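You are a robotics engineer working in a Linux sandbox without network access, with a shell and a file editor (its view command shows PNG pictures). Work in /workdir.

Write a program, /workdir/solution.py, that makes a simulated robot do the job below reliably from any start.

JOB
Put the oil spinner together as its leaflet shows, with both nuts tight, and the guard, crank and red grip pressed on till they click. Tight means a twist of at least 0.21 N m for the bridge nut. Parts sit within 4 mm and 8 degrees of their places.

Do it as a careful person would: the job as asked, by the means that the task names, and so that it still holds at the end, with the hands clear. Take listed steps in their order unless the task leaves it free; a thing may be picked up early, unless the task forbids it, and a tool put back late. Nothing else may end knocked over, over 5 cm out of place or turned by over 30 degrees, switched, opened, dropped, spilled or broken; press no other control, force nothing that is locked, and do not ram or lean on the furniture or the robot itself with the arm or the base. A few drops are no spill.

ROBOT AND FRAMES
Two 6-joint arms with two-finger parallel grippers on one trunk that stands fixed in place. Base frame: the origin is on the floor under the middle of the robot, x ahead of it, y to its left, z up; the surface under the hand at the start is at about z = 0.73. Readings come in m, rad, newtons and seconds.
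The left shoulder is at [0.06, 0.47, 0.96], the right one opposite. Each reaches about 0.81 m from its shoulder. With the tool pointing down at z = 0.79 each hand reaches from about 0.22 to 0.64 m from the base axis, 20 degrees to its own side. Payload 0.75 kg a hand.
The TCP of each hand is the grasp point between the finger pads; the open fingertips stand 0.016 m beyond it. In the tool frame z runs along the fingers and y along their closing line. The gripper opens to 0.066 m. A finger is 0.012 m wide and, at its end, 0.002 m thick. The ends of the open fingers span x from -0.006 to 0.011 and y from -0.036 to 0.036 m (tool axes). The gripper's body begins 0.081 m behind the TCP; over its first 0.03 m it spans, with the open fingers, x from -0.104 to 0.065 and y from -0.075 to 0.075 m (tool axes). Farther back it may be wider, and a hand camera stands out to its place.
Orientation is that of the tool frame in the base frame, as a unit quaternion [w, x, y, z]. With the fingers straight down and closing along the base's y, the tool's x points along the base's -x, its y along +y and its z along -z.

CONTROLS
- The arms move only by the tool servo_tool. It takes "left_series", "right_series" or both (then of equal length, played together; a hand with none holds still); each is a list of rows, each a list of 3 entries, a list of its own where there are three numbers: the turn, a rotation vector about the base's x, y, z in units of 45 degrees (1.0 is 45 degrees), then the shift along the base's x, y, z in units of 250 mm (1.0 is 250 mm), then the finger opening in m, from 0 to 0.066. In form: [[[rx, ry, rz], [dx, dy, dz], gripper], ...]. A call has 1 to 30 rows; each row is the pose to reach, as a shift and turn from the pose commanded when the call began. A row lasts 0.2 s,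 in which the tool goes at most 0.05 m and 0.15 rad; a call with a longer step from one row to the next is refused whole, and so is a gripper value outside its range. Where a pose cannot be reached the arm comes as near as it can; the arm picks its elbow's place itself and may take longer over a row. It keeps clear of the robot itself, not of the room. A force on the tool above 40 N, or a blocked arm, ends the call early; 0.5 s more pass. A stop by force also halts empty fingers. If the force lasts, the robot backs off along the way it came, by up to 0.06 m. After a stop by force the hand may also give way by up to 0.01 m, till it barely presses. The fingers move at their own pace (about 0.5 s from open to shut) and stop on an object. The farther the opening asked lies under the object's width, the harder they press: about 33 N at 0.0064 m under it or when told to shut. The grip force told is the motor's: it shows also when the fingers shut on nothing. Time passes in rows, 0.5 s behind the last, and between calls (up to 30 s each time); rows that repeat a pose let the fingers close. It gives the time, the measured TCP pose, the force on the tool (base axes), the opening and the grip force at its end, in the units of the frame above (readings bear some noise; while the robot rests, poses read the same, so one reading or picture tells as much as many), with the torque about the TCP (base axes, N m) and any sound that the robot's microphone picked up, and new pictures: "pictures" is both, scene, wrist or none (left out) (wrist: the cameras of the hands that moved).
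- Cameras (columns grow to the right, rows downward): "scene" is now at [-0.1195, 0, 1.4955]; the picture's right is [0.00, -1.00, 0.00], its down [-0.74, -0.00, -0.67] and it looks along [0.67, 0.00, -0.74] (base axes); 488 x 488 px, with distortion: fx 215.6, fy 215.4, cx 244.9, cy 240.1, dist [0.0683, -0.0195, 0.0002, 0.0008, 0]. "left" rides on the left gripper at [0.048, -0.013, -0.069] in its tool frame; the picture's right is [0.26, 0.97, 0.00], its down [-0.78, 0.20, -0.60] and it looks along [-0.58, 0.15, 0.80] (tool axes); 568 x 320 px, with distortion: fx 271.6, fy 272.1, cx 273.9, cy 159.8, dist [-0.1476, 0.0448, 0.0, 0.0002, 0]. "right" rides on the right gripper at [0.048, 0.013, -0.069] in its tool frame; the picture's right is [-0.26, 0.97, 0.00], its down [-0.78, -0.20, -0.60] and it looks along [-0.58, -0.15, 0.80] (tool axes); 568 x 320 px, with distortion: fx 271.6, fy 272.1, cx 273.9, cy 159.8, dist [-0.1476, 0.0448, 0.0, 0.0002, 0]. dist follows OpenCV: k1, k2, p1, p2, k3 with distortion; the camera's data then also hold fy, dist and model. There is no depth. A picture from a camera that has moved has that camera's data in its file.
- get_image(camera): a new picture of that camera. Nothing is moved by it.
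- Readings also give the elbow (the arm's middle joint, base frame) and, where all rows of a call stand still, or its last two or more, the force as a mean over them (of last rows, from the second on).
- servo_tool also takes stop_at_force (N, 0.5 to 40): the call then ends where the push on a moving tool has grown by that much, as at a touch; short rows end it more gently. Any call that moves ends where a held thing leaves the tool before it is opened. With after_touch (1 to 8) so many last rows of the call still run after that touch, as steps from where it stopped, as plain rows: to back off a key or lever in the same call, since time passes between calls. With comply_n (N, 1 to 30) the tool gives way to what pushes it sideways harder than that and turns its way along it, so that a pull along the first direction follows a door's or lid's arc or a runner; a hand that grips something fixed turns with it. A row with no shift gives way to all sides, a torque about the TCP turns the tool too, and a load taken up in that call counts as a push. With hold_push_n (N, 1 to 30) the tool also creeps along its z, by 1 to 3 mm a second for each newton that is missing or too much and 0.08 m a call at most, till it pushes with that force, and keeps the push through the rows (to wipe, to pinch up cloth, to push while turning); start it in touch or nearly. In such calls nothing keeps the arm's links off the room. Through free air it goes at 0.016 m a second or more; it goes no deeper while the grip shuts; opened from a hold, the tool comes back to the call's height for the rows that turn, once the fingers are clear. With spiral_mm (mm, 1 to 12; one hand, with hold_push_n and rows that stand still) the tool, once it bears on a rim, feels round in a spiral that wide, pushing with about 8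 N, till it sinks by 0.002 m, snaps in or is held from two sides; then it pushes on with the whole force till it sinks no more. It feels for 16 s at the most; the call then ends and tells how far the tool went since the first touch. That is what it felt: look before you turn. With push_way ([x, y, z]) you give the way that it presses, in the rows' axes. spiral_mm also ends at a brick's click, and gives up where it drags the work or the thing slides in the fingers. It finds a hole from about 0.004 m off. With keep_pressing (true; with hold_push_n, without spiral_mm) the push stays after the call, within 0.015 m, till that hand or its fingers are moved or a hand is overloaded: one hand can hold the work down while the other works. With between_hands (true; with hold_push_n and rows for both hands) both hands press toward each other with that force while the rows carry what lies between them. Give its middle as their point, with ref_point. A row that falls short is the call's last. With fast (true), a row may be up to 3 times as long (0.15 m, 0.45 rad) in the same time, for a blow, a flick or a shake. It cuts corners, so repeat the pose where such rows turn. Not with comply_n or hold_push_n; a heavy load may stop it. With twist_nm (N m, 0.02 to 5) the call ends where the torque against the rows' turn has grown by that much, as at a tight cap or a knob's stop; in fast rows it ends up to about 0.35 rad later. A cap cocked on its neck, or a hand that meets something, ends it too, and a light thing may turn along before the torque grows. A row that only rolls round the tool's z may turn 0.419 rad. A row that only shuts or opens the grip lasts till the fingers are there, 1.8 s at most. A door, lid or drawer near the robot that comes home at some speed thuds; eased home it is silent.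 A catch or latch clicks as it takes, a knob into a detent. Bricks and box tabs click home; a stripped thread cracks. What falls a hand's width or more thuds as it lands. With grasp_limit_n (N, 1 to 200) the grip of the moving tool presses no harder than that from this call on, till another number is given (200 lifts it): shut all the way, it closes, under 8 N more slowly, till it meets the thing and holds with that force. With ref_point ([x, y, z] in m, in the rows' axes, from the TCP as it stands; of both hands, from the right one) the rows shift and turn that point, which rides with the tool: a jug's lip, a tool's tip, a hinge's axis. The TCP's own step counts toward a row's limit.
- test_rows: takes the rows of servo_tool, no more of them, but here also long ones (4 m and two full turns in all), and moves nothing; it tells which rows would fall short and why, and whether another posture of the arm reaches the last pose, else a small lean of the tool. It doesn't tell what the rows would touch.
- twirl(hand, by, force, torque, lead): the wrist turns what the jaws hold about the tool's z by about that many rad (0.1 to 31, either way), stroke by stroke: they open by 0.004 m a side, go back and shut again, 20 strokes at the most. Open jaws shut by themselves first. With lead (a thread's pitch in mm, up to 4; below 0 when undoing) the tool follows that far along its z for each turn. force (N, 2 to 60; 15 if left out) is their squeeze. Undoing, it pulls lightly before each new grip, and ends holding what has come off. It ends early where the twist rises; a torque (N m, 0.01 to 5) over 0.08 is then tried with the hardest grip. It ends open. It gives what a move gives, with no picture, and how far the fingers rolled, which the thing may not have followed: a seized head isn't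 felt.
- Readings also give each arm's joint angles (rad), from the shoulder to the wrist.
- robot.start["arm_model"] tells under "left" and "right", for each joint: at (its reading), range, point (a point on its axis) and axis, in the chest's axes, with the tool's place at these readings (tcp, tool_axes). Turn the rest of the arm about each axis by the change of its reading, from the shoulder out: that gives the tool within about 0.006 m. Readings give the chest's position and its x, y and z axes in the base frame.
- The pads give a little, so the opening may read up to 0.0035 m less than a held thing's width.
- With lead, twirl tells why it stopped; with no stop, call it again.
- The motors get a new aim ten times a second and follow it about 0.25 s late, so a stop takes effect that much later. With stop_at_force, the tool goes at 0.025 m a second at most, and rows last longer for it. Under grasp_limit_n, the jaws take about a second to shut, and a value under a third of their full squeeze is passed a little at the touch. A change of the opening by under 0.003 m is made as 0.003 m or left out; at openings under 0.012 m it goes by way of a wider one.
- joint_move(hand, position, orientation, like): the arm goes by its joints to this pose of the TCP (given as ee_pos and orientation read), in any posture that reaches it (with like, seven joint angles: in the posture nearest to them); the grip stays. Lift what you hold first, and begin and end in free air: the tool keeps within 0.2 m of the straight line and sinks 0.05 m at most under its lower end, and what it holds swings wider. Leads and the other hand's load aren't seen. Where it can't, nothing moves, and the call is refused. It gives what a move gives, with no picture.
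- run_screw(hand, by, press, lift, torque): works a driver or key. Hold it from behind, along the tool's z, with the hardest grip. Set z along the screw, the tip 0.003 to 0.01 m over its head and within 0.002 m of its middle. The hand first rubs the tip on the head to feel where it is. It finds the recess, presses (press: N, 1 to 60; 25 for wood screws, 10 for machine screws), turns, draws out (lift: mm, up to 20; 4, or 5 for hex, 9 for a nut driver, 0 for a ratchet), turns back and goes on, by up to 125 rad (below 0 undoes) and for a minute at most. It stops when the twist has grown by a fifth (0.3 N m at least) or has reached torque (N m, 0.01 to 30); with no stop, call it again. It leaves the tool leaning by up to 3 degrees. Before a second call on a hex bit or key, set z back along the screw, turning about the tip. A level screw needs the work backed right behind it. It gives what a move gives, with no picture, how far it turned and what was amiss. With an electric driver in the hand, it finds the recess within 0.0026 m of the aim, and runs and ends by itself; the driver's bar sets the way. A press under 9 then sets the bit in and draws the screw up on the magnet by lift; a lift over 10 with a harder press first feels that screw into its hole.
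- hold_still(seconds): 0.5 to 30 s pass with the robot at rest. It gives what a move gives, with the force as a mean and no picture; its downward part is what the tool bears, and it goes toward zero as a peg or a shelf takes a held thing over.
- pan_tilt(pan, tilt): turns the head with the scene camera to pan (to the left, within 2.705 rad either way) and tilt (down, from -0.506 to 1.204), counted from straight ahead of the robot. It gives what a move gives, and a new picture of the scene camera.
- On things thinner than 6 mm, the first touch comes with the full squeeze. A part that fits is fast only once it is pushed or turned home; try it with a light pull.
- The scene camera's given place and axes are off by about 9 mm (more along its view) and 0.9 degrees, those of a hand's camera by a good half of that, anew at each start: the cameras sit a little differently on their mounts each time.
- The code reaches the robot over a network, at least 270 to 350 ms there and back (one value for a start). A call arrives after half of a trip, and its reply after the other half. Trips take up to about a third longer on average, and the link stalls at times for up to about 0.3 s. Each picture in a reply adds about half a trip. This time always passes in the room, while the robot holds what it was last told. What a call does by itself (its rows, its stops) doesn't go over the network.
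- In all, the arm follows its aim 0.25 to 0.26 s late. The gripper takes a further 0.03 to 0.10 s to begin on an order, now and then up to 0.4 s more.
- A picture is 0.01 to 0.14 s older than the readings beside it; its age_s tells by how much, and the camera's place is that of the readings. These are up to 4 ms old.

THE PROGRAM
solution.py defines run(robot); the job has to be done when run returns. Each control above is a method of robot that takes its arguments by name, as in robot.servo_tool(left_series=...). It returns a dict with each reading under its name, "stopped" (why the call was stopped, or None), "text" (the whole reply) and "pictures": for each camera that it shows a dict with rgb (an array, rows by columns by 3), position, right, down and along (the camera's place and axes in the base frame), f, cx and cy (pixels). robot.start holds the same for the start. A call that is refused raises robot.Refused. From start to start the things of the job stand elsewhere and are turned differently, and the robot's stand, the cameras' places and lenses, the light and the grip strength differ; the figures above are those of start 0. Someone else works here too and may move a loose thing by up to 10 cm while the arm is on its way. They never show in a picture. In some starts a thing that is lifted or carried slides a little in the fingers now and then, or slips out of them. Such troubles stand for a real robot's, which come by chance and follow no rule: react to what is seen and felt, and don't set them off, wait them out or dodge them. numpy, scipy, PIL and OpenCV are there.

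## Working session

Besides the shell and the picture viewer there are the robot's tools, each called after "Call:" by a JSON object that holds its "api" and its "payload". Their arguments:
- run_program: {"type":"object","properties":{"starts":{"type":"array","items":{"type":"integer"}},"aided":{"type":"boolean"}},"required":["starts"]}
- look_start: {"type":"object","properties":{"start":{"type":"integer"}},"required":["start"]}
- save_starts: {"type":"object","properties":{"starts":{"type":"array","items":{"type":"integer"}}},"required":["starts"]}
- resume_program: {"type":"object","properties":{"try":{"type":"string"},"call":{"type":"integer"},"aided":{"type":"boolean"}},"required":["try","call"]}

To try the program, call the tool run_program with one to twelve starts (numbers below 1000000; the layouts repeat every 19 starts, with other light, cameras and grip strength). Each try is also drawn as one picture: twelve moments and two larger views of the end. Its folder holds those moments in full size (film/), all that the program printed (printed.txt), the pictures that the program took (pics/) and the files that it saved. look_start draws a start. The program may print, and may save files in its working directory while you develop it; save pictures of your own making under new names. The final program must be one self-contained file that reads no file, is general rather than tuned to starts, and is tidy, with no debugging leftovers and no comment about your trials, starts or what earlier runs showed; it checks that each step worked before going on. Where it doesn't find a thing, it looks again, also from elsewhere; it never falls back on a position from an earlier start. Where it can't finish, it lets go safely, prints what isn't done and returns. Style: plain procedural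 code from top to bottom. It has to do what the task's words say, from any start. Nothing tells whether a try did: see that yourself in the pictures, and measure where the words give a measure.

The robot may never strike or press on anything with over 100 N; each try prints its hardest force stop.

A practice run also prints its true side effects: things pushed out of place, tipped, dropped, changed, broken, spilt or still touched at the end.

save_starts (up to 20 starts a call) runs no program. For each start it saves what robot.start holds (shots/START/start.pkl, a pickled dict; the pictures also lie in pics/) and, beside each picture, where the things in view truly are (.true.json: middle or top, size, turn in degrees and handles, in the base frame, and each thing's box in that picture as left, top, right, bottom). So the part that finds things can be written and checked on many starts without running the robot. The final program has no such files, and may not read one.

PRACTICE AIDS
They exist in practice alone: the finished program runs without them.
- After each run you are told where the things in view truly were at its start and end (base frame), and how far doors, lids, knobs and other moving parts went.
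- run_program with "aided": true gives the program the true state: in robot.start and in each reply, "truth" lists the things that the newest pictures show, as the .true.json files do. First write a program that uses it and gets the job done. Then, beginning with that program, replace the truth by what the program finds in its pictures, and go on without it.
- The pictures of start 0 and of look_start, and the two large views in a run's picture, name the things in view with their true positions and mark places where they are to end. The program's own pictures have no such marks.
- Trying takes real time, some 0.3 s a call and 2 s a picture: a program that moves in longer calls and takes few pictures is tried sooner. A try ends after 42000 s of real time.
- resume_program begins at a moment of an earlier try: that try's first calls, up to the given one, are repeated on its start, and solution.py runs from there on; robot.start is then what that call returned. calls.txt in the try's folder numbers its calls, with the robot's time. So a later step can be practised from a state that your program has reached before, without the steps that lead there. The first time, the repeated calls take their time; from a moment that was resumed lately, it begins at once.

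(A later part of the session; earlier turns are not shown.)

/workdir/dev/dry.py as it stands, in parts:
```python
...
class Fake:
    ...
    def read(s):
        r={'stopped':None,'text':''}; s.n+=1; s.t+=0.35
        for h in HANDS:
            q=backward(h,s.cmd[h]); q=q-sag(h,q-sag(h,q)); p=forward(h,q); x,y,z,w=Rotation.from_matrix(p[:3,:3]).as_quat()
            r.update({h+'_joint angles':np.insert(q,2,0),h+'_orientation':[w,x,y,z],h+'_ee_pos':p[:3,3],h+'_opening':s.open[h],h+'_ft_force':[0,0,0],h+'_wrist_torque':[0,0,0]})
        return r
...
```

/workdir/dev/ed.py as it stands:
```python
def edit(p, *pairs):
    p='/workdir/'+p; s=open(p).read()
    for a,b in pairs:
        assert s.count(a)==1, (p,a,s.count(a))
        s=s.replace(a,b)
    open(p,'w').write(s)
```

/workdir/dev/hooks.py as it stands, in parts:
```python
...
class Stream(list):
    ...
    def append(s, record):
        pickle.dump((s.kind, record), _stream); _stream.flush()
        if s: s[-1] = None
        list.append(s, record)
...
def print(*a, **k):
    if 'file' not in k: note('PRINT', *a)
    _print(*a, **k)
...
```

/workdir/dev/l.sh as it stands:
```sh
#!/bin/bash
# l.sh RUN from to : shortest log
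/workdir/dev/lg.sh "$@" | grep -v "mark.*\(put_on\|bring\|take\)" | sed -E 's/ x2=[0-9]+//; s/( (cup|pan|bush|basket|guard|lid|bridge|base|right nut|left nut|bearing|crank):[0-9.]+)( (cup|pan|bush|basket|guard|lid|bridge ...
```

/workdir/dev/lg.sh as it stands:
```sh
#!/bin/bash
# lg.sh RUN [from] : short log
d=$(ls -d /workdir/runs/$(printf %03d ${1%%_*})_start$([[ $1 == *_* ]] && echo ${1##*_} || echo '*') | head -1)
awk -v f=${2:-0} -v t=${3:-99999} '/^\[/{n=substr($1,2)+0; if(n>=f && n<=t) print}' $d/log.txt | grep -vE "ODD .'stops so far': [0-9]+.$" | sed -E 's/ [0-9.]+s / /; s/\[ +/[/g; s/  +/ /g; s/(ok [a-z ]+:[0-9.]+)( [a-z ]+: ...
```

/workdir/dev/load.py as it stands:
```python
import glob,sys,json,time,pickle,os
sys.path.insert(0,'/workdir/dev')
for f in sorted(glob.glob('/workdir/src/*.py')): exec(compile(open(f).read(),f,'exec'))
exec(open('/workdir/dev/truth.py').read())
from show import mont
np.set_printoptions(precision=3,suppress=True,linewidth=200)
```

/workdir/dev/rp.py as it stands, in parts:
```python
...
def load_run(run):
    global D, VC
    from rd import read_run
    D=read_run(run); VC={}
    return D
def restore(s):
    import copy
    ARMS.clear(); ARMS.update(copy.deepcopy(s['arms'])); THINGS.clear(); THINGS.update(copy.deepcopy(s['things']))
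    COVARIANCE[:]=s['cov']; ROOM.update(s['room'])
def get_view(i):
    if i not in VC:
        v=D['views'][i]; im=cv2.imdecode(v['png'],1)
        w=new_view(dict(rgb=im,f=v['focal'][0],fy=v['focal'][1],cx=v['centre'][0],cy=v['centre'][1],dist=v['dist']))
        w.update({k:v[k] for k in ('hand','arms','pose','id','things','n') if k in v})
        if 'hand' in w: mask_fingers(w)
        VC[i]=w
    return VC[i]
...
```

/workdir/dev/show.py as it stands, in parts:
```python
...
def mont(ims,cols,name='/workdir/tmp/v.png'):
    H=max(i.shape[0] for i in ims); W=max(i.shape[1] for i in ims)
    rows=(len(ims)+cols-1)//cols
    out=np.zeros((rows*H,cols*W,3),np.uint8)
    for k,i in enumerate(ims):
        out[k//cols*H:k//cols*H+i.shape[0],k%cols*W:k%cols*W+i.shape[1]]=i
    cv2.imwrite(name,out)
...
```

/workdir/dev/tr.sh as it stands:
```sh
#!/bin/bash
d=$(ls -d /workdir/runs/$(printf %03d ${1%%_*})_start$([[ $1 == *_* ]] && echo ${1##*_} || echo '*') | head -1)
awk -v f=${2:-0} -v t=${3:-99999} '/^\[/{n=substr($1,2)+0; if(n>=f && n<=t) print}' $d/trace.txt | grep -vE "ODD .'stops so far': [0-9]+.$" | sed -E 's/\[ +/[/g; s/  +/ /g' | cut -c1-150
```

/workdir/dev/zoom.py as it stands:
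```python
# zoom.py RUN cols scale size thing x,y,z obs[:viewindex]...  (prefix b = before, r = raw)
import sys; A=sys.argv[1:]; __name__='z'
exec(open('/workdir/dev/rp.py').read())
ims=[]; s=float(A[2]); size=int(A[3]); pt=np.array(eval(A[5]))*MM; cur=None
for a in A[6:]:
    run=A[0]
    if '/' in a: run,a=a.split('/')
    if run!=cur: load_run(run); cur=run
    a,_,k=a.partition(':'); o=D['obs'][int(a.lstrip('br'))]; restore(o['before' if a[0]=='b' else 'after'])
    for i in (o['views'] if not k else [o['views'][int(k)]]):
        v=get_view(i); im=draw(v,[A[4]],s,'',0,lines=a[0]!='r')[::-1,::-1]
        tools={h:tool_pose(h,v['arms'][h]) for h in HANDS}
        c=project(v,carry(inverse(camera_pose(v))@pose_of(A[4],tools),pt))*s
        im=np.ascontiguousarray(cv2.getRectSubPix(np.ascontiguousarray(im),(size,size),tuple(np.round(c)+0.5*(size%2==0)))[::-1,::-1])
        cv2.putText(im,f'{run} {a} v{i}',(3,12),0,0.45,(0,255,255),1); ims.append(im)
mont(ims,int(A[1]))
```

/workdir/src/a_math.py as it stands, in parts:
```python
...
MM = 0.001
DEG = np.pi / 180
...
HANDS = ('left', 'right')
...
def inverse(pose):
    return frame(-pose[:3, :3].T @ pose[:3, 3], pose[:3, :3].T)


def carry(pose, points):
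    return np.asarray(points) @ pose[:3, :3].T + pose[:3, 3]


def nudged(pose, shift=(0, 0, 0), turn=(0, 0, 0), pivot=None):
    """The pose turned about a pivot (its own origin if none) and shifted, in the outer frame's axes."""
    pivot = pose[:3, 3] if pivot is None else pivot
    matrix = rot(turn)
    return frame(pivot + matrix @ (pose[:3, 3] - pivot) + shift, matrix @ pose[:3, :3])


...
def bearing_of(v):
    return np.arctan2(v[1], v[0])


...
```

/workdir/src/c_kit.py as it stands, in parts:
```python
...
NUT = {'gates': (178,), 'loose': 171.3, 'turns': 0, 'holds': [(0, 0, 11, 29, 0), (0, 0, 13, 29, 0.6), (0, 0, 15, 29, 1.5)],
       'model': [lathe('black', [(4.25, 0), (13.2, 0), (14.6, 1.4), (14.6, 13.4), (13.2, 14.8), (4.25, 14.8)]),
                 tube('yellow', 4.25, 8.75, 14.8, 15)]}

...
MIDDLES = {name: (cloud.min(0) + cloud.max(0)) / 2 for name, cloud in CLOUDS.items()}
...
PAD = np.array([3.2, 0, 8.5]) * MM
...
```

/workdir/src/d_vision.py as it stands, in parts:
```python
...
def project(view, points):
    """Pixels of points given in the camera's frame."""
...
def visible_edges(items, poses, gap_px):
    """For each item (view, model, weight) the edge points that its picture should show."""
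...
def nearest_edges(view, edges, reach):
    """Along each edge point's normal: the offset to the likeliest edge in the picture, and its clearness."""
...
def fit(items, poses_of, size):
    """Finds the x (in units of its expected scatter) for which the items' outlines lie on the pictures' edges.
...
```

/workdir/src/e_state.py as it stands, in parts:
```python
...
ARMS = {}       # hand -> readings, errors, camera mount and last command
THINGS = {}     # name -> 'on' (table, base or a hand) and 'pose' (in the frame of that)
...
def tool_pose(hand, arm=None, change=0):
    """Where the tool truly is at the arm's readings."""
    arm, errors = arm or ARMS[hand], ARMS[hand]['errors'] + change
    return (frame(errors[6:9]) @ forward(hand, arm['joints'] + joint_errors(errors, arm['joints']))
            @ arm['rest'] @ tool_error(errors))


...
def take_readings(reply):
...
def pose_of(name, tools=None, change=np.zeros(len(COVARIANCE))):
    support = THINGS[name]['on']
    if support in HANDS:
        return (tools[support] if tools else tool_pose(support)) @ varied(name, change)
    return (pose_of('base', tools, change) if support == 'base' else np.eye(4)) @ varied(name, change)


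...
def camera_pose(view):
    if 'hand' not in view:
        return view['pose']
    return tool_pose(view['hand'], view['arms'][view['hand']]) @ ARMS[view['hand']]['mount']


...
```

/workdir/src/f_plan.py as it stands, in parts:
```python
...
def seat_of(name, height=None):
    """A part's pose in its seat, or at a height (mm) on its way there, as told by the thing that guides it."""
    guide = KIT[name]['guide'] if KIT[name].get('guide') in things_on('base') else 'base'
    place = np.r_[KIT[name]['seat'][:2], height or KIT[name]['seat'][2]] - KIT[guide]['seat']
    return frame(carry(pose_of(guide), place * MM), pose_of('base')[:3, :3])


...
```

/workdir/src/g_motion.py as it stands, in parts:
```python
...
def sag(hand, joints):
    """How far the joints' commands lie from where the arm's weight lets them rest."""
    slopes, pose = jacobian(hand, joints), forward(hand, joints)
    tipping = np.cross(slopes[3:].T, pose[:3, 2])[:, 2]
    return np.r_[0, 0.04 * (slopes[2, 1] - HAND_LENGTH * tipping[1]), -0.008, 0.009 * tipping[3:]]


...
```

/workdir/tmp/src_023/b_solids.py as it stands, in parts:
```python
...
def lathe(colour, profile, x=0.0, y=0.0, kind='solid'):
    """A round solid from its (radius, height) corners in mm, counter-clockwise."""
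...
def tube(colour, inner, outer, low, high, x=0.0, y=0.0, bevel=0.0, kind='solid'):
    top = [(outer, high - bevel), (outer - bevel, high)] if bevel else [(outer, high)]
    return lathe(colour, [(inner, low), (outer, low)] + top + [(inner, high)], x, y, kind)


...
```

```bash
cd /workdir && dev/tr.sh 28_40 586 612; grep "PLAN right nut" runs/028_start{40,49,42,43}/log.txt | cut -c1-190; grep "PLAN left nut" runs/028_start{42,43}/log.txt | cut -c1-190; dev/l.sh 28_49 | awk '/slide_on right nut/{p=1} p' | grep -v "MOVED \(cup\|pan\|bush\|basket\|lid\|guard\|bridge\)" | head -20;  dev/tr.sh 28_49 | awk '/>> screw_down/{p=1} p' | head -40
```

```text
[586] r feed want [-0.2 -0.3 -3.0] miss [-0.7 -0.5 0.6] 0.2d z=177.6 F [1.4 2.1 2.4] 
[587] r feed want [0.2 0.1 -4.0] miss [0.2 0.3 0.1] 0.2d z=173.7 F [-1.2 -1.2 2.0] 
[588] r feed want [0.0 0.0 -5.0] miss [0.4 -0.0 3.3] 0.4d z=172.0 F [-4.9 -3.6 9.0] 
[589] r feed want [-0.1 -0.0 -2.0] miss [0.2 0.1 1.9] 0.6d z=171.9 F [-3.0 -2.3 12.5] push 3 
[590] r feed want [-0.2 -0.1 -2.0] miss [0.1 0.0 2.0] 0.7d z=171.9 F [0.0 0.6 13.9] push 6 
[591] r feed want [-0.1 -0.0 -2.0] miss [0.1 0.0 2.0] 0.7d z=171.9 F [-6.8 -6.4 12.3] push 9 
[593] >> screw_down right nut
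[594] r EASE moved [-0.1 0.1 0.1] open 27.7 F [-4.8 -3.1 2.0] T [25. -8. 6.] lag [-2 -1 7 0 -9 2]
[597] TWIST 0.18 open 27.9 T [26. -3. 18.] roll 3 nut [0.583, -0.068, 0.917] 64.0 base[559, 20, 827]T0
[602] r settle want [3.0 6.0 1.6] miss [-0.4 0.9 -0.6] 0.3d z=182.5 F [-14.3 -6.8 -1.1] 
[605] TWIST 0.17 open 14.7 T [22. -14. 17.] roll 2 nut [0.59, -0.059, 0.917] -5.0 base[564, 15, 827]T0
[607] ODD {'heard': 'thud'}
[608] r settle want [0.9 -2.7 -0.8] miss [-0.9 2.6 -3.0] 0.3d z=179.7 F [16.1 8.8 1.0] 
[609] r settle want [0.9 -2.6 3.0] miss [-3.1 0.7 -4.7] 0.6d z=178.0 F [10.5 5.8 -1.3] 
[610] r settle want [3.1 -0.7 4.7] miss [1.3 2.7 5.2] 0.7d z=187.9 F [-14.7 -7.1 -2.3] 
[611] r settle want [-1.3 -2.7 -5.2] miss [0.9 -0.9 -2.6] 0.3d z=180.1 F [13.7 7.0 -0.7] 
[612] ODD {'stopped': 'stopped in row 19 (right hand): the held thing left the tool; the commanded pose is now
[612] >> recover right nut
runs/028_start40/log.txt:[557] PLAN right nut right seat  | strain 0.0 az 19 slant 40 at [372.9 -367.0 738.0] | strain 1.1 az -150 slant 40 at [581.3 -67.5 901.6] 0.1s
runs/028_start49/log.txt:[677] PLAN right nut right seat  | strain 0.0 az 40 slant 35 at [301.7 -268.1 738.0] | strain 0.6 az -148 slant 35 at [483.1 -8.6 901.6] 0.2s
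runs/028_start42/log.txt:[809] PLAN right nut right seat  | strain 0.4 az -70 slant 10 at [310.9 -324.9 738.0] | strain 0.1 az 32 slant 10 at [487.0 -119.8 901.7] 0.1s
runs/028_start43/log.txt:[754] PLAN right nut right seat  | strain 0.0 az 10 slant 10 at [276.8 -412.0 738.0] | strain 0.2 az 92 slant 10 at [419.7 -108.7 901.7] 0.1s
runs/028_start42/log.txt:[900] PLAN left nut right seat  | strain 0.6 az -98 slant 5 at [282.4 -461.4 736.5] | strain 1.5 az 52 slant 40 at [480.9 56.8 901.6] 3.3s
runs/028_start42/log.txt:[1033] PLAN left nut left seat  | strain 0.1 az -100 slant 15 at [291.1 69.4 737.9] | strain 0.2 az -48 slant 15 at [480.0 57.0 901.6] 0.1s
runs/028_start43/log.txt:[849] PLAN left nut right seat  | strain 0.6 az -100 slant 7 at [284.9 -461.4 736.2] | strain 0.4 az 62 slant 35 at [414.2 67.2 901.7] 0.4s
runs/028_start43/log.txt:[905] PLAN left nut right seat  | strain 0.4 az 90 slant 35 at [478.9 -178.3 738.1] | strain 0.4 az 62 slant 35 at [414.1 67.0 901.7] 0.2s
[697] mark63 >> slide_on right nut
[698] ODD {'stops so far': '1, the hardest at 40 N'}
[700] obs153 lr ok right nut:0.81 right nut@right [482.4 -9.6 926.5] tilt 0.1 | err [-0.6 7.4 0.5] T1 Y78
[701] ODD {'stops so far': '1, the hardest at 40 N'}
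[702] ODD {'stops so far': '1, the hardest at 40 N'}
[703] ODD {'stops so far': '1, the hardest at 40 N'}
[704] ODD {'stops so far': '1, the hardest at 40 N'}
[705] ODD {'stops so far': '1, the hardest at 40 N'}
[706] ODD {'stops so far': '1, the hardest at 40 N'}
[707] ODD {'stops so far': '1, the hardest at 40 N'}
[708] ODD {'stops so far': '1, the hardest at 40 N'}
[709] ODD {'stops so far': '1, the hardest at 40 N'}
[711] obs154 lr ok right nut:0.82 right nut@right [482.6 -8.6 917.5] tilt 0.4 | err [-0.4 6.4 0.5] T0 Y82
[711] mark64 >> screw_down right nut
[712] ODD {'stops so far': '1, the hardest at 40 N'}
[713] ODD {'stops so far': '1, the hardest at 40 N'}
[714] ODD {'stops so far': '1, the hardest at 40 N'}
[715] ODD {'stops so far': '1, the hardest at 40 N'}
[716] ODD {'stops so far': '1, the hardest at 40 N'}
[717] MOVED base [0.457, 0.072, 0.827] [0.462, 0.069, 0.827] tilt 0
[711] >> screw_down right nut
[712] ODD {'stops so far': '1, the hardest at 40 N'}
[712] r EASE moved [-0.2 0.3 -0.2] open 27.7 F [0.0 1.8 4.3] T [-16. -5. -12.] lag [0 -2 4 -3 -2 -2]
[713] ODD {'stops so far': '1, the hardest at 40 N'}
[714] ODD {'stops so far': '1, the hardest at 40 N'}
[715] ODD {'stops so far': '1, the hardest at 40 N'}
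[715] TWIST 0.09 open 28.1 T [23. 10. 9.] roll 4 nut [0.483, -0.015, 0.917] -52.0 base[457, 72, 827]T0
[716] ODD {'stops so far': '1, the hardest at 40 N'}
[717] ODD {'stops so far': '1, the hardest at 40 N'}
[718] ODD {'stops so far': '1, the hardest at 40 N'}
[720] ODD {'stops so far': '1, the hardest at 40 N'}
[720] r settle want [4.5 1.0 0.5] miss [-1.9 1.3 -0.4] 0.4d z=182.7 F [-12.5 -9.1 -1.5] 
[721] ODD {'stops so far': '1, the hardest at 40 N'}
[721] r settle want [1.9 -1.3 0.4] miss [-1.5 0.6 -3.3] 0.2d z=179.8 F [12.2 8.9 -0.3] 
[722] ODD {'stopped': 'stopped in row 30 (right hand): the held thing left the tool; the commanded pose is now
[722] >> recover right nut
[723] ODD {'stops so far': '1, the hardest at 40 N'}
[723] r SET_GRIP moved [-0.9 1.9 1.5] open 42.9 F [-0.1 0.4 1.7] T [-1. -7. 4.] lag [-3 0 3 -1 1 2]
[724] ODD {'stops so far': '1, the hardest at 40 N'}
[724] r glide want [-4.4 -4.6 18.9] miss [0.5 -0.2 -5.6] 0.5d z=193.9 F [6.8 8.3 -2.2] 
[725] ODD {'stops so far': '1, the hardest at 40 N'}
[725] r glide want [-4.9 -4.4 24.6] miss [-0.1 -0.1 -2.9] 0.4d z=215.6 F [2.5 4.8 -3.1] 
[725] >> inspect ['right nut']
[726] ODD {'stops so far': '1, the hardest at 40 N'}
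[728] ODD {'stops so far': '1, the hardest at 40 N'}
[730] ODD {'stops so far': '1, the hardest at 40 N'}
[731] ODD {'stops so far': '1, the hardest at 40 N'}
[732] ODD {'stops so far': '1, the hardest at 40 N'}
[734] ODD {'stops so far': '1, the hardest at 40 N'}
[736] ODD {'stops so far': '1, the hardest at 40 N'}
[737] ODD {'stops so far': '1, the hardest at 40 N'}
[738] ODD {'stops so far': '1, the hardest at 40 N'}
[740] ODD {'stops so far': '1, the hardest at 40 N'}
[742] ODD {'stops so far': '1, the hardest at 40 N'}
[743] ODD {'stops so far': '1, the hardest at 40 N'}
[744] ODD {'stops so far': '1, the hardest at 40 N'}
[745] ODD {'stops so far': '1, the hardest at 40 N'}
[747] ODD {'stops so far': '1, the hardest at 40 N'}
[749] ODD {'stops so far': '1, the hardest at 40 N'}
[750] ODD {'stops so far': '1, the hardest at 40 N'}
```

```bash
cd /workdir && sed -i "s/grep -vE \"ODD .'stops so far': \[0-9\]+.\$\"/grep -v \"ODD .'stops so far'\"/" dev/lg.sh dev/tr.sh && cat > tmp/q.py <<'E'
import sys; A=sys.argv[1:]; __name__='z'
exec(open('/workdir/dev/rp.py').read())
np.set_printoptions(precision=2)
for run,a,b in (('40',593,612),('49',711,722)):
    load_run('28_'+run); m=[m for m in D['marks'] if m['f']=='screw_down'][0]; restore(m['state']); seat=seat_of('right nut'); print(run)
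    for c in D['calls'][a-1:b]:
        if c['k']!='servo_tool': continue
        take_readings(c['r']); arm=ARMS['right']; T=tool_pose('right')
        print(c['n'],c['tag'][-3],np.round((carry(T,PAD)-seat[:3,3])/MM,1),f"az{bearing_of(T[:3,2])/DEG:.0f} o{arm['opening']/MM:.0f}",arm['joints'],np.round((c['aim']['right']-arm['joints']-sag('right',arm['joints']))*1000).astype(int),np.round(arm['force']).astype(int))
E
OMP_NUM_THREADS=1 python tmp/q.py; sed -n 594,600p runs/028_start40/calls.txt
```

```text
40
594 f [ 0.8  0.6 18. ] az29 o28 [ 0.72  0.7   1.11 -0.25  0.66 -2.79] [-2 -1  7  0 -9  2] [-5 -3  2]
595 park [ 0.8  0.6 18. ] az29 o28 [ 0.72  0.7   1.11 -0.25  0.66 -2.78] [-2 -1  7  2 -9  0] [-3 -3  2]
597 screw_down [ 0.7  0.3 18. ] az-8 o28 [ 0.84  0.91  0.73 -0.67  1.13 -1.96] [ 4  9  6 -1  1  5] [ -8 -11   0]
598 screw_down [ 16.1 -30.4  10. ] az38 o39 [ 0.61  0.68  1.17  0.02  0.6  -0.52] [46 -8 -5  2  6 30] [-2 -8  0]
599 screw_down [ 5.8 -7.7 17.5] az81 o39 [0.5  0.89 0.76 0.56 1.11 2.1 ] [  8  14 -14  11  11  -8] [-12  -7  -1]
600 screw_down [ 5.7 -7.5 17.6] az81 o39 [0.49 0.9  0.75 0.56 1.11 2.1 ] [10 12 -9  9  6 -8] [-13  -8  -1]
602 steer [ 8.4 -0.5 18.6] az84 o39 [0.5  0.97 0.62 0.56 1.19 2.09] [ -4  15 -15   5  11   5] [-14  -7  -1]
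603 screw_down [ 0.6  4.9 23.5] az36 o16 [ 0.69  0.69  1.12 -0.11  0.61  0.  ] [-17  13  10  11  19 -19] [7 6 7]
604 screw_down [ 0.2  9.5 19.4] az-4 o15 [ 0.85  0.9   0.74 -0.65  1.09 -2.01] [-14  19  -1  -5  13  15] [-7 -7  0]
605 screw_down [ 0.1  9.5 19.3] az-4 o15 [ 0.85  0.9   0.74 -0.65  1.1  -2.01] [-16  19   0  -5  11  14] [-6 -7  1]
606 screw_down [ 2.2 -3.6 17.5] az35 o39 [ 0.68  0.69  1.13 -0.12  0.61  0.  ] [ -9  -7   1  19   5 -11] [-2 -2 -1]
607 screw_down [ 7.9  1.3 19.7] az84 o39 [0.5  0.98 0.6  0.56 1.2  2.1 ] [-5  3 10  3 -5 -7] [-14  -7   0]
608 steer [ 7.9  1.2 15.8] az84 o39 [0.5  0.98 0.61 0.56 1.2  2.09] [ -7 -19  12   3  -1  -3] [16  9  1]
609 steer [ 5.7 -0.8 14.2] az85 o39 [0.5  0.96 0.64 0.56 1.19 2.09] [ -6  -6 -20  -2  13  10] [10  6 -1]
610 steer [10.1  1.3 24.1] az84 o39 [0.5  0.97 0.59 0.56 1.2  2.1 ] [-4  4 25  1 -6 -7] [-15  -7  -2]
611 steer [ 9.7 -2.3 16.3] az84 o39 [0.49 0.98 0.61 0.56 1.2  2.1 ] [ -1 -19   9   6  -3  -5] [14  7 -1]
612 screw_down [ 2.6 -4.3 19.8] az37 o0 [ 0.66  0.68  1.13 -0.05  0.63  1.69] [   14    21   -11   -49     2 -1702] [1 2 4]
49
712 f [-0.1  1.  17.9] az30 o28 [ 0.89  0.62  1.23 -0.32  0.78 -2.6 ] [ 0 -2  4 -3 -2 -2] [0 2 4]
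713 park [ 0.   1.  17.9] az31 o28 [ 0.89  0.62  1.23 -0.32  0.78 -2.6 ] [ 0 -2  4 -5 -2 -2] [0 2 3]
715 screw_down [ 0.2  0.6 17.4] az-13 o28 [ 1.01  0.93  0.65 -0.61  1.4  -1.8 ] [ 2 12  5  2  1 -1] [ -6 -12   0]
716 screw_down [ 10.4 -15.3  11.1] az48 o39 [ 0.79  0.59  1.29  0.01  0.68 -1.24] [ 23 -11  -5   1   8  23] [ 6  2 -1]
717 screw_down [ 2.3 -1.4 18.6] az57 o39 [0.78 0.59 1.27 0.17 0.71 2.84] [  0  12 -11  11  13  -9] [-7 -7  0]
718 screw_down [ 3.2 -2.5 18.7] az105 o39 [0.63 0.89 0.72 0.56 1.35 1.88] [  3  22 -27   4  20   2] [-11  -8  -2]
720 steer [ 5.9 -0.2 18.8] az109 o39 [0.63 0.98 0.56 0.56 1.45 1.88] [-5 12 -7  2  1  3] [-12  -9  -2]
721 steer [ 6.3 -0.8 15.9] az109 o39 [0.63 0.98 0.57 0.56 1.45 1.88] [ -5 -13  -1   0   0   1] [12  9  0]
722 screw_down [ 1.   1.1 16.2] az46 o21 [ 0.83  0.6   1.25 -0.05  0.7   0.83] [ -7  -2   9   8  10 -13] [-1 -1  3]
594 1226.7 s servo_tool
595 1233.0 s servo_tool
596 1234.1 s joint_move
597 1237.4 s servo_tool
598 1244.5 s servo_tool
599 1251.3 s servo_tool
600 1252.4 s servo_tool
```

```bash
cd /workdir && OMP_NUM_THREADS=1 python dev/zoom.py 28_50 4 2.6 400 "right nut" 0,0,7 152 153 159 160 162 28_45/160
```

```text
(no output)
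```

View /workdir/tmp/v.png

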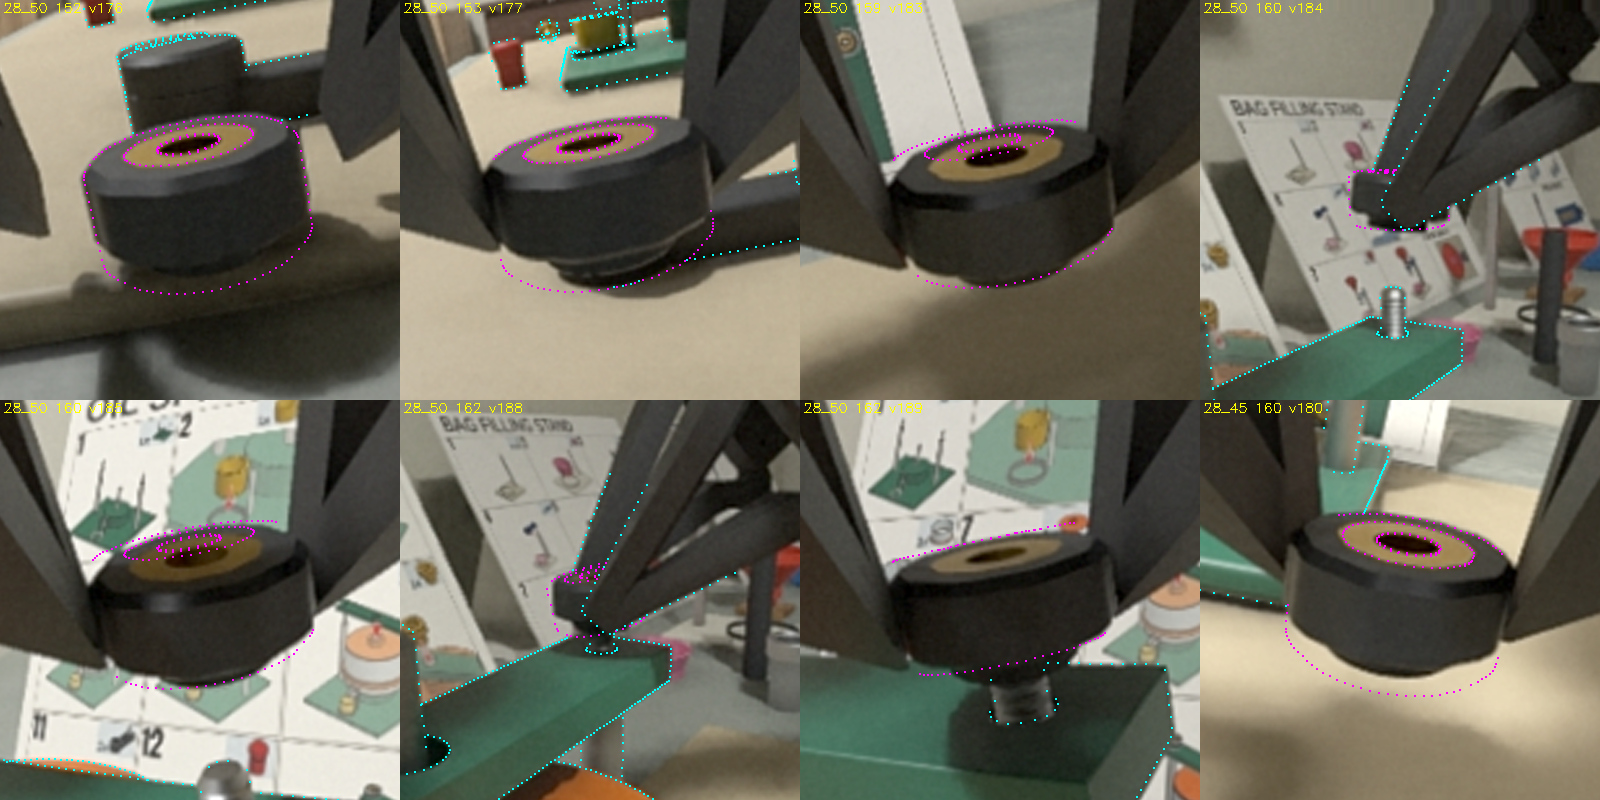

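```bash
cd /workdir && cat > dev/refine.py <<'E'
# shape refinement: Gauss-Newton on shape parameters with a free pose for each picture
import sys; A=sys.argv[1:]; __name__='z'
exec(open('/workdir/dev/rp.py').read())
def collect(name,picks):
    out=[]
    for run,ids in picks:
        load_run(run)
        for i in ids:
            o=D['obs'][i]; restore(o['after'])
            for k in o['views']:
                v=get_view(k); tools={h:tool_pose(h,v['arms'][h]) for h in HANDS}; eye=inverse(camera_pose(v))
                if THINGS[name]['on'] in HANDS and THINGS[name]['on']!=v['hand'] and name!='pan': continue
                out.append((v,eye@pose_of(name,tools)))
    return out
def refine(name,make,p0,data,step=0.3,rounds=3,turn=1.0):
    p=np.array(p0,float)
    def score(p,adopt=False):
        model=make(*p); tot=[]
        for n,(v,pose) in enumerate(data):
            if adopt:
                f=lambda x:[nudged(pose,x[:3]*.7*MM,x[3:]*turn*DEG,carry(pose,MIDDLES[name]))]
                pose=f(fit([(v,model,1)],f,6)[0])[0]; data[n]=(v,pose); v['maps'].clear()
            e=visible_edges([(v,model,1)],[pose],1.5)[0]; off,clear=nearest_edges(v,e,2)
            tot.append((e['weight']*clear*np.exp(-.15*off**2)).sum()/e['weight'].sum())
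        return np.array(tot)
    for r in range(rounds):
        for k in range(len(p)):
            c=[p+np.eye(len(p))[k]*d*step for d in (0,-1,1,-2,2,-4,4)]; p=max(c,key=lambda q:score(q).mean())
        s=score(p,True); print(np.round(p,2).tolist(),np.round(s*100).astype(int)); step*=.6
    return p
def show(name,model,data,pt,s,size,cols):
    ims=[]
    for v,pose in data:
        im=cv2.resize((255*(v['image'][...,::-1]/255.)**.7).astype(np.uint8),None,fx=s,fy=s,interpolation=cv2.INTER_CUBIC)
        for p in visible_edges([(v,model,1)],[pose],3)[0]['pixel']:
            u,w=np.round((p+0.5)*s-0.5).astype(int); im[w:w+2,u:u+2]=(255,0,255)
        c=project(v,carry(pose,np.array(pt)*MM))*s
        ims.append(np.ascontiguousarray(cv2.getRectSubPix(im,(size,size),tuple(np.round(c)+.5))[::-1,::-1]))
    mont(ims,cols)
E
cat > tmp/q.py <<'E'
exec(open('/workdir/dev/refine.py').read())
data=collect('right nut',[('28_50',[150,151,152,153,158]),('28_45',[153,154,159,160]),('28_40',[139,140,141])])
make=lambda rb,zb,b0,r,b1,top,ri,ry:[lathe('black',[(ri,zb),(r-b0,zb),(r,zb+b0),(r,top-b1),(r-b1,top),(ri,top)]),tube('black',ri,rb,0,zb),tube('yellow',ri,ry,top,top+.2)]
p=refine('right nut',make,[9,4,.8,14.6,1.4,14.8,4.25,8.75],data,rounds=4)
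show('right nut',make(*p),data[1:9],(0,0,7),2.6,330,4)
E
OMP_NUM_THREADS=1 python tmp/q.py
```

```text
[8.7, 4.0, -0.4, 14.6, 1.1, 14.8, 4.25, 8.75] [97 96 93 96 97 97 93 95 97 91 92 94]
[8.7, 4.0, -1.12, 14.6, 1.1, 14.8, 4.25, 8.75] [97 96 94 96 97 97 94 95 97 91 92 94]
[8.92, 3.78, -1.55, 14.6, 1.1, 14.8, 4.25, 8.75] [97 96 94 97 97 97 94 95 98 91 92 94]
[8.92, 3.91, -1.62, 14.6, 1.1, 14.8, 4.25, 8.75] [97 96 94 97 97 97 94 95 98 91 92 93]
```

View /workdir/tmp/v.png

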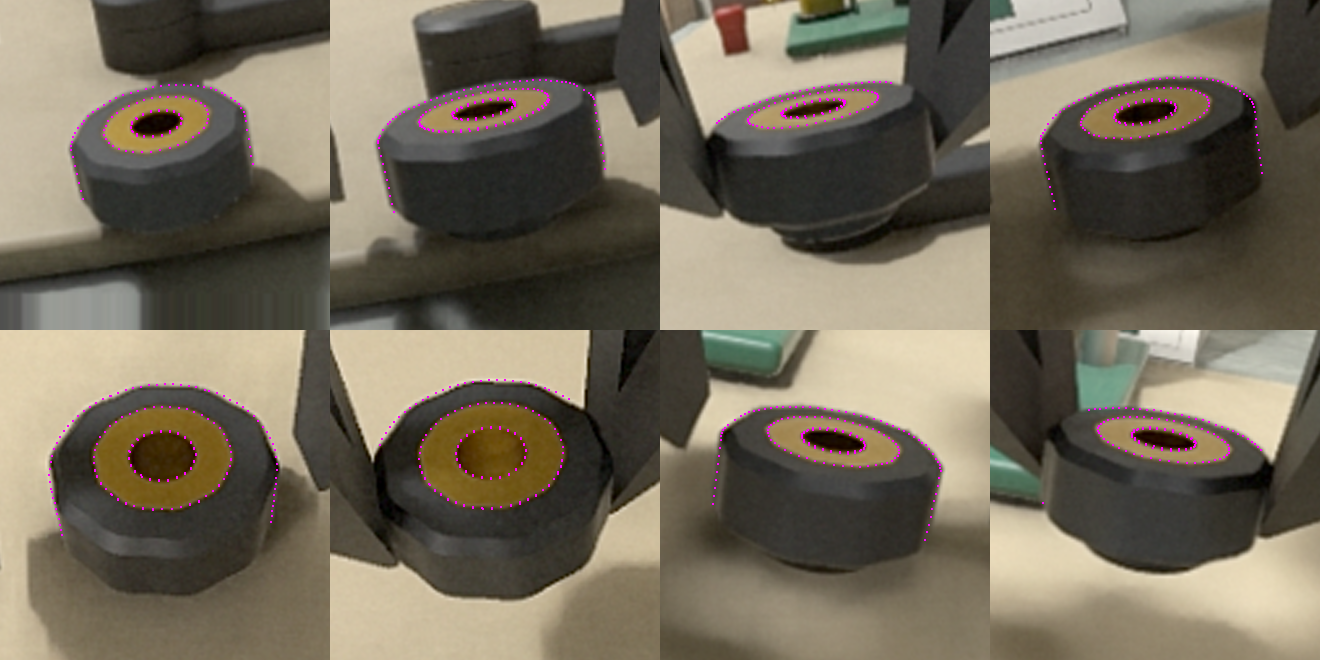

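```bash
cd /workdir && cat > tmp/q.py <<'E'
exec(open('/workdir/dev/refine.py').read())
data=collect('right nut',[('28_50',[150,151,152,153,158]),('28_45',[153,154,159,160]),('28_40',[139,140,141])])
make=lambda rb,rc,zb,r,b1,top,ri,ry:[lathe('black',[(ri,zb),(r,zb),(r,top-b1),(r-b1,top),(ri,top)]),lathe('black',[(ri,0),(rb,0),(rc,zb),(ri,zb)]),tube('yellow',ri,ry,top,top+.2)]
p=refine('right nut',make,[8,11,3.6,14.6,1.2,14.8,4.25,8.75],data,rounds=4)
show('right nut',make(*p),data[1:9],(0,0,7),2.6,330,4)
E
OMP_NUM_THREADS=1 python tmp/q.py
```

```text
[8.6, 10.7, 4.2, 14.6, 1.2, 14.8, 4.25, 8.75] [93 89 87 94 88 94 92 90 93 89 92 93]
[8.78, 9.98, 4.38, 14.6, 1.2, 14.8, 4.25, 8.75] [93 88 88 95 89 94 93 91 95 89 92 93]
[8.78, 9.55, 4.49, 14.6, 1.2, 14.8, 4.25, 8.75] [93 88 88 95 90 95 94 91 95 89 92 93]
[8.78, 9.29, 4.49, 14.6, 1.14, 14.8, 4.25, 8.75] [93 88 88 95 89 94 93 91 95 89 92 93]
```

View /workdir/tmp/v.png

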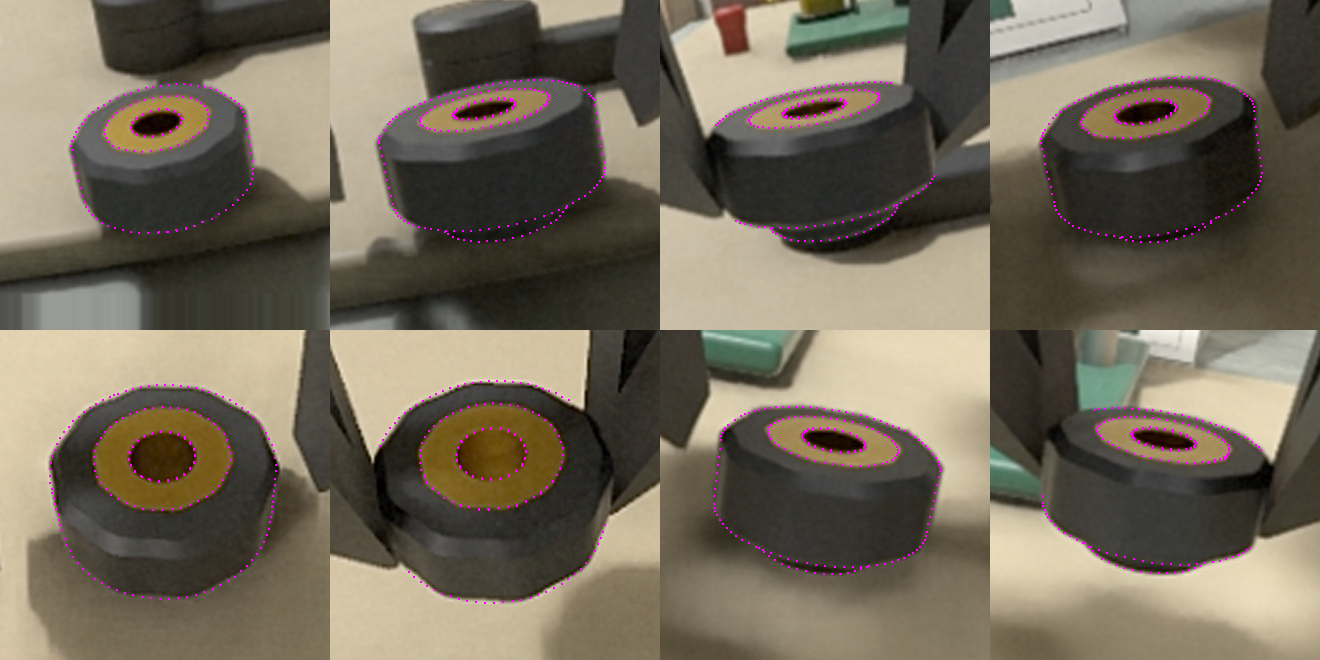

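```bash
cd /workdir && python - <<'E'
import sys; sys.path.insert(0,'dev')
from ed import edit
edit('src/c_kit.py',("""[lathe('black', [(4.25, 0), (13.2, 0), (14.6, 1.4), (14.6, 13.4), (13.2, 14.8), (4.25, 14.8)]),
                 tube""","""[tube('black', 4.25, 14.6, 4.5, 14.8, bevel=1.2), tube('black', 4.25, 9, 0, 4.5),
                 tube"""))
E
dev/l.sh 28_42 | awk '/install bearing/{p=1} p' | head -42 | cut -c1-140; dev/tr.sh 28_42 | awk '/>> slide_on bearing/{p=1} p' | head -24 | cut -c1-125
```

```text
[1128] mark86 >> install bearing
[1128] PLAN bearing left seat | s 0.0 az -30 slant 40 at [381.2 317.8 737.9] | s 0.5 az 95 slant 40 at [481.8 -28.4 888.5] 0.2s
[1130] obs215 l ok bearing:0.80 bearing@table [382. 317.7 748.3] tilt 0.1 | err [-4. 1.7 0.3] T0 Y153
[1133] obs216 l ok bearing:0.42 bearing@table [382. 317.3 748.3] tilt 0.1 | err [-4. 1.3 0.3] T0 Y153
[1137] obs217 l ok bearing:0.50 bearing@table [382.1 317.3 748.3] tilt 0.1 | err [-3.9 1.3 0.3] T0 Y153
[1142] obs218 l ok bearing:0.65 bearing@left [380.7 318.5 776.1] tilt 2.0 | err [-4.3 2.5 -1.9] T0 Y153
[1147] obs219 lr ok bearing:0.74 bearing@left [479.9 -28.5 952.2] tilt 0.1 | err [-4.1 1.5 -0
[1147] mark90 >> slide_on bearing
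[1150] obs220 lr ok bearing:0.77 bearing@left [481.8 -28.8 945.2] tilt 0.4 | err [-4.2 2.2 -0
[1165] obs221 lr ok bearing:0.78 bearing@left [481. -28.5 931.8] tilt 0.3 | err [-4. 1.5 -1.2
[1166] MOVED basket [0.485, -0.03, 0.869] [0.485, -0.03, 0.876] tilt 1
[1172] obs222 lr ok bearing:0.72 bearing@left [481.4 -28.2 940.3] tilt 0.3 | err [-3
[1177] MOVED basket [0.485, -0.03, 0.874] [0.485, -0.03, 0.869] tilt 1
[1183] obs223 lr ok bearing:0.78 bearing@left [481. -29.3 932.4] tilt 0.1 | err [-4. 1.7 -0.6
[1184] MOVED basket [0.485, -0.031, 0.869] [0.484, -0.03, 0.875] tilt 0
[1188] obs224 lr ok bearing:0.74 bearing@left [481.1 -28. 941. ] tilt 0.4 | err [-3.
[1194] MOVED basket [0.486, -0.03, 0.877] [0.485, -0.03, 0.873] tilt 1
[1201] obs225 lr ok bearing:0.75 bearing@left [480.6 -28.6 932.8] tilt 0.3 | err [-3.4 1.4 -0
[1202] MOVED basket [0.484, -0.03, 0.869] [0.485, -0.031, 0.878] tilt 0
[1204] obs226 lr ok bearing:0.75 bearing@left [481.6 -28.3 942. ] tilt 0.6 | err [-3
[1213] obs227 lr ok bearing:0.78 bearing@left [480. -27.3 932.6] tilt 0.2 | err [-4. 1.7 -0.4
[1214] MOVED basket [0.484, -0.03, 0.869] [0.485, -0.03, 0.878] tilt 1
[1218] obs228 lr ok bearing:0.71 bearing@left [480.4 -28.1 942.7] tilt 0.2 | err [-3
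[1224] MOVED basket [0.485, -0.03, 0.875] [0.485, -0.03, 0.871] tilt 1
[1231] obs229 lr ok bearing:0.76 bearing@left [481.7 -29.3 932.5] tilt 0.9 | err [-3.3 1.7 -0
[1232] MOVED basket [0.485, -0.031, 0.869] [0.485, -0.03, 0.879] tilt 1
[1232] MOVED lid [0.485, -0.031, 0.874] [0.484, -0.03, 0.878] tilt 0
[1236] obs230 lr ok bearing:0.73 bearing@left [481.9 -28.5 942.6] tilt 0.0 | err [-4
[1249] obs231 lr ok bearing:0.76 bearing@left [482.5 -30.3 933.1] tilt 0.2 | err [-3.5 1.7 -0
[1249] PRINT bearing: the bearing does not go on; looking again
[1249] mark91 >> recover bearing
[1253] PRINT bearing: the bearing sticks; looking again
[1253] mark92 >> recover bearing
[1254] MOVED basket [0.486, -0.031, 0.873] [0.486, -0.031, 0.879] tilt 2
[1254] MOVED lid [0.485, -0.03, 0.874] [0.485, -0.03, 0.878] tilt 1
[1257] mark93 >> put_down bearing
[1260] obs232 l ok bearing:0.69 bearing@left [360.5 188.7 775.5] tilt 0.8 | err [-3.5 1.7 -0.5] T1 Y84
[1265] MOVED basket [0.486, -0.031, 0.879] [0.485, -0.03, 0.869] tilt 0
[1265] MOVED lid [0.485, -0.03, 0.878] [0.485, -0.03, 0.874] tilt 0
[1266] mark94 >> let_go bearing
[1271] obs233 l ok bearing:0.81 bearing@table [359. 190.1 748.4] tilt 0.0 | err [-3. 2.1 0.4] T0 Y83
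[1271] PLAN bearing left seat | s 0.0 az 11 slant 40 at [359.0 190.1 738.0] | s 0.5 az 95 slant 40 at [481.5 -28.5 888.5] 0.2s
[1147] >> slide_on bearing
[1148] l glide want [1.5 0.1 -8.2] miss [0.4 -0.3 1.1] 0.3d z=196.7 F [0.3 0.0 3.2] 
[1151] l settle want [-0.4 0.4 -4.6] miss [0.7 0.6 -3.2] 0.3d z=189.0 F [11.7 -10.0 0.6] 
[1152] l settle want [-0.7 -0.6 3.2] miss [-0.7 0.8 -2.8] 0.5d z=189.4 F [0.4 0.5 -4.4] 
[1153] l settle want [0.7 -0.8 2.8] miss [0.1 0.8 -2.8] 0.3d z=189.4 F [1.3 0.4 -4.3] 
[1154] l settle want [-0.1 -0.8 2.8] miss [0.2 0.8 -2.7] 0.3d z=189.5 F [7.6 -5.6 -1.5] 
[1155] l settle want [-0.2 -0.8 2.7] miss [0.2 0.8 -2.7] 0.3d z=189.5 F [8.2 -7.2 -2.5] 
[1156] l settle want [-0.2 -0.8 2.7] miss [0.2 0.8 -2.7] 0.3d z=189.5 F [3.0 -3.4 -3.5] 
[1157] l settle want [-0.2 -0.8 2.7] miss [-0.4 0.5 -0.8] 0.2d z=191.4 F [8.1 -6.3 -2.5] 
[1158] l feed want [0.2 -0.3 -3.0] miss [0.7 0.2 -1.0] 0.2d z=187.4 F [6.0 -5.8 -0.7] 
[1159] l feed want [-0.3 -0.2 -4.0] miss [-0.0 -1.5 1.8] 0.6d z=185.2 F [8.4 -6.2 4.3] 
[1160] l feed want [-0.2 1.0 -5.0] miss [0.2 -1.0 5.0] 0.6d z=185.2 F [1.7 0.1 4.1] 
[1161] l feed want [-0.2 1.0 -2.0] miss [-0.2 -0.7 1.9] 0.4d z=185.1 F [-6.1 5.0 3.1] push 3 bearing[485, -31, 934]T2
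[1162] l feed want [0.1 0.7 -2.0] miss [-0.3 0.3 1.7] 0.2d z=184.8 F [-3.7 3.1 5.3] push 6 bearing[485, -30, 934]T2
[1163] l feed want [0.0 -0.0 -2.0] miss [0.0 -0.5 0.4] 0.4d z=183.2 F [7.7 -7.0 14.0] push 9 bearing[485, -30, 933]T2
[1166] l glide want [0.4 0.1 12.2] miss [-1.4 1.9 -5.1] 0.8d z=190.5 F [1.8 -2.1 -6.8] 
[1167] l settle want [1.4 -1.9 4.1] miss [-0.3 0.7 -2.7] 0.4d z=191.9 F [2.6 -1.4 -5.9] 
[1168] l settle want [0.3 -0.7 2.7] miss [-0.2 1.0 -3.0] 0.4d z=191.7 F [2.7 -2.0 -6.6] 
[1169] l settle want [0.2 -1.0 3.0] miss [-0.3 0.9 -3.2] 0.5d z=191.5 F [2.8 -2.7 -6.3] 
[1170] l settle want [0.3 -0.9 3.2] miss [-0.0 0.3 -2.7] 0.3d z=192.0 F [7.6 -8.3 -5.2] 
[1173] l feed want [0.0 -0.1 -3.0] miss [-0.2 0.8 0.4] 0.2d z=189.3 F [13.6 -12.8 -2.4] 
[1174] l feed want [0.2 -0.8 -4.0] miss [0.6 -0.6 4.7] 0.7d z=190.0 F [1.7 -1.0 -2.2] 
[1175] l feed want [-0.3 0.2 -2.0] miss [-0.6 0.9 0.3] 0.4d z=188.3 F [-5.6 5.5 -3.3] push 3 bearing[485, -30, 937]T2
[1176] l feed want [0.2 -0.5 -3.0] miss [0.2 1.0 3.4] 0.4d z=188.7 F [-4.2 3.2 -3.3] 
```

```bash
cd /workdir && OMP_NUM_THREADS=1 python dev/zoom.py 28_42 4 3.2 400 bearing 0,0,5 220 221 217 218 216 215; dev/l.sh 28_43 | awk '/install bearing/{p=1} p' | head -12 | cut -c1-140; dev/tr.sh 28_43 | awk '/>> slide_on bearing/{p=1} p' | head -18 | cut -c1-125
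```

```text
[1013] mark87 >> install bearing
[1013] PLAN bearing left seat | s 0.0 az -30 slant 20 at [294.9 322.1 737.9] | s 0.7 az 91 slant 20 at [416.4 -19.6 888.4] 0.1s
[1018] obs217 l ok bearing:0.78 bearing@table [294.7 322. 748.3] tilt 0.1 | err [-2.3 -0. 0.3] T0 Y129
[1020] obs218 l ok bearing:0.74 bearing@table [294.7 321.9 748.4] tilt 0.1 | err [-2.3 -0.1 0.4] T0 Y129
[1024] obs219 l ok bearing:0.80 bearing@table [294.7 321.9 748.4] tilt 0.1 | err [-2.3 -0.1 0.4] T0 Y129
[1029] obs220 l ok bearing:0.88 bearing@left [296.3 322. 778.7] tilt 1.6 | err [-1.7 0. -0.3] T1 Y129
[1034] obs221 lr ok bearing:0.73 bearing@left [414.1 -19.6 951.6] tilt 0.4 | err [-2.9 -0.6 -
[1034] mark91 >> slide_on bearing
[1037] obs222 lr ok bearing:0.73 bearing@left [415.6 -20.5 944.4] tilt 0.3 | err [-3.4 -0.5 -
[1046] obs223 lr ok bearing:0.81 bearing@left [416.5 -20.4 932.5] tilt 0.2 | err [-2.5 -0.4 -
[1047] MOVED basket [0.419, -0.02, 0.869] [0.42, -0.019, 0.879] tilt 0
[1047] MOVED lid [0.42, -0.019, 0.874] [0.42, -0.019, 0.878] tilt 0
[1034] >> slide_on bearing
[1035] l glide want [2.1 -0.6 -7.6] miss [-0.6 -0.3 0.4] 0.3d z=196.0 F [-3.7 4.4 -0.8] 
[1038] l settle want [0.6 0.3 -3.9] miss [-1.2 1.8 -3.8] 0.4d z=188.3 F [-8.5 9.3 -3.4] 
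[1039] l settle want [1.2 -1.8 3.8] miss [0.2 0.3 0.0] 0.2d z=192.1 F [-4.6 4.9 -1.6] 
[1040] l feed want [0.0 0.0 -3.0] miss [0.4 0.2 -2.2] 0.2d z=186.9 F [10.9 -12.3 0.1] 
[1041] l feed want [-0.1 -0.3 -4.0] miss [1.1 -1.3 3.5] 0.6d z=186.5 F [2.4 -1.7 2.2] 
[1042] l feed want [-1.0 0.9 -2.0] miss [0.6 -0.7 1.3] 0.5d z=185.7 F [-7.4 6.7 0.3] push 3 bearing[420, -21, 935]T1
[1043] l feed want [-0.6 0.7 -2.0] miss [0.4 -0.8 1.6] 0.3d z=185.3 F [-6.4 7.9 5.3] push 6 bearing[420, -21, 934]T1
[1044] l feed want [-0.4 0.8 -2.0] miss [-0.2 -0.0 0.8] 0.1d z=184.1 F [6.7 -7.8 9.6] push 9 bearing[419, -20, 933]T1
[1047] l glide want [-0.3 0.1 11.5] miss [0.1 1.2 -1.4] 0.4d z=194.1 F [-8.2 9.0 -8.9] 
[1048] l settle want [-0.1 -1.2 0.4] miss [0.2 1.3 -0.4] 0.4d z=194.2 F [-2.0 2.9 -5.2] 
[1049] l settle want [-0.2 -1.3 0.4] miss [0.2 1.3 -0.4] 0.4d z=194.2 F [-4.1 4.4 -5.2] 
[1052] l settle want [-0.3 -1.3 -2.0] miss [0.6 -0.5 2.1] 0.2d z=194.1 F [5.3 -4.3 -1.8] 
[1053] l settle want [-0.6 0.5 -2.1] miss [0.1 -0.6 -0.6] 0.2d z=191.5 F [0.6 -1.1 -2.3] 
[1054] l feed want [0.1 0.4 -3.0] miss [0.2 0.1 -1.3] 0.2d z=187.2 F [2.6 -2.0 -0.3] 
[1055] l feed want [0.0 0.0 -4.0] miss [0.3 0.0 3.1] 0.3d z=186.3 F [0.9 -0.6 0.5] 
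[1056] l feed want [-0.2 0.1 -2.0] miss [-0.1 0.3 -0.1] 0.1d z=184.2 F [-4.8 6.6 4.1] push 3 bearing[420, -20, 933]T1
[1057] l feed want [0.0 0.0 -3.0] miss [0.6 -1.1 3.0] 0.4d z=184.3 F [-0.4 -0.3 1.3] 
```

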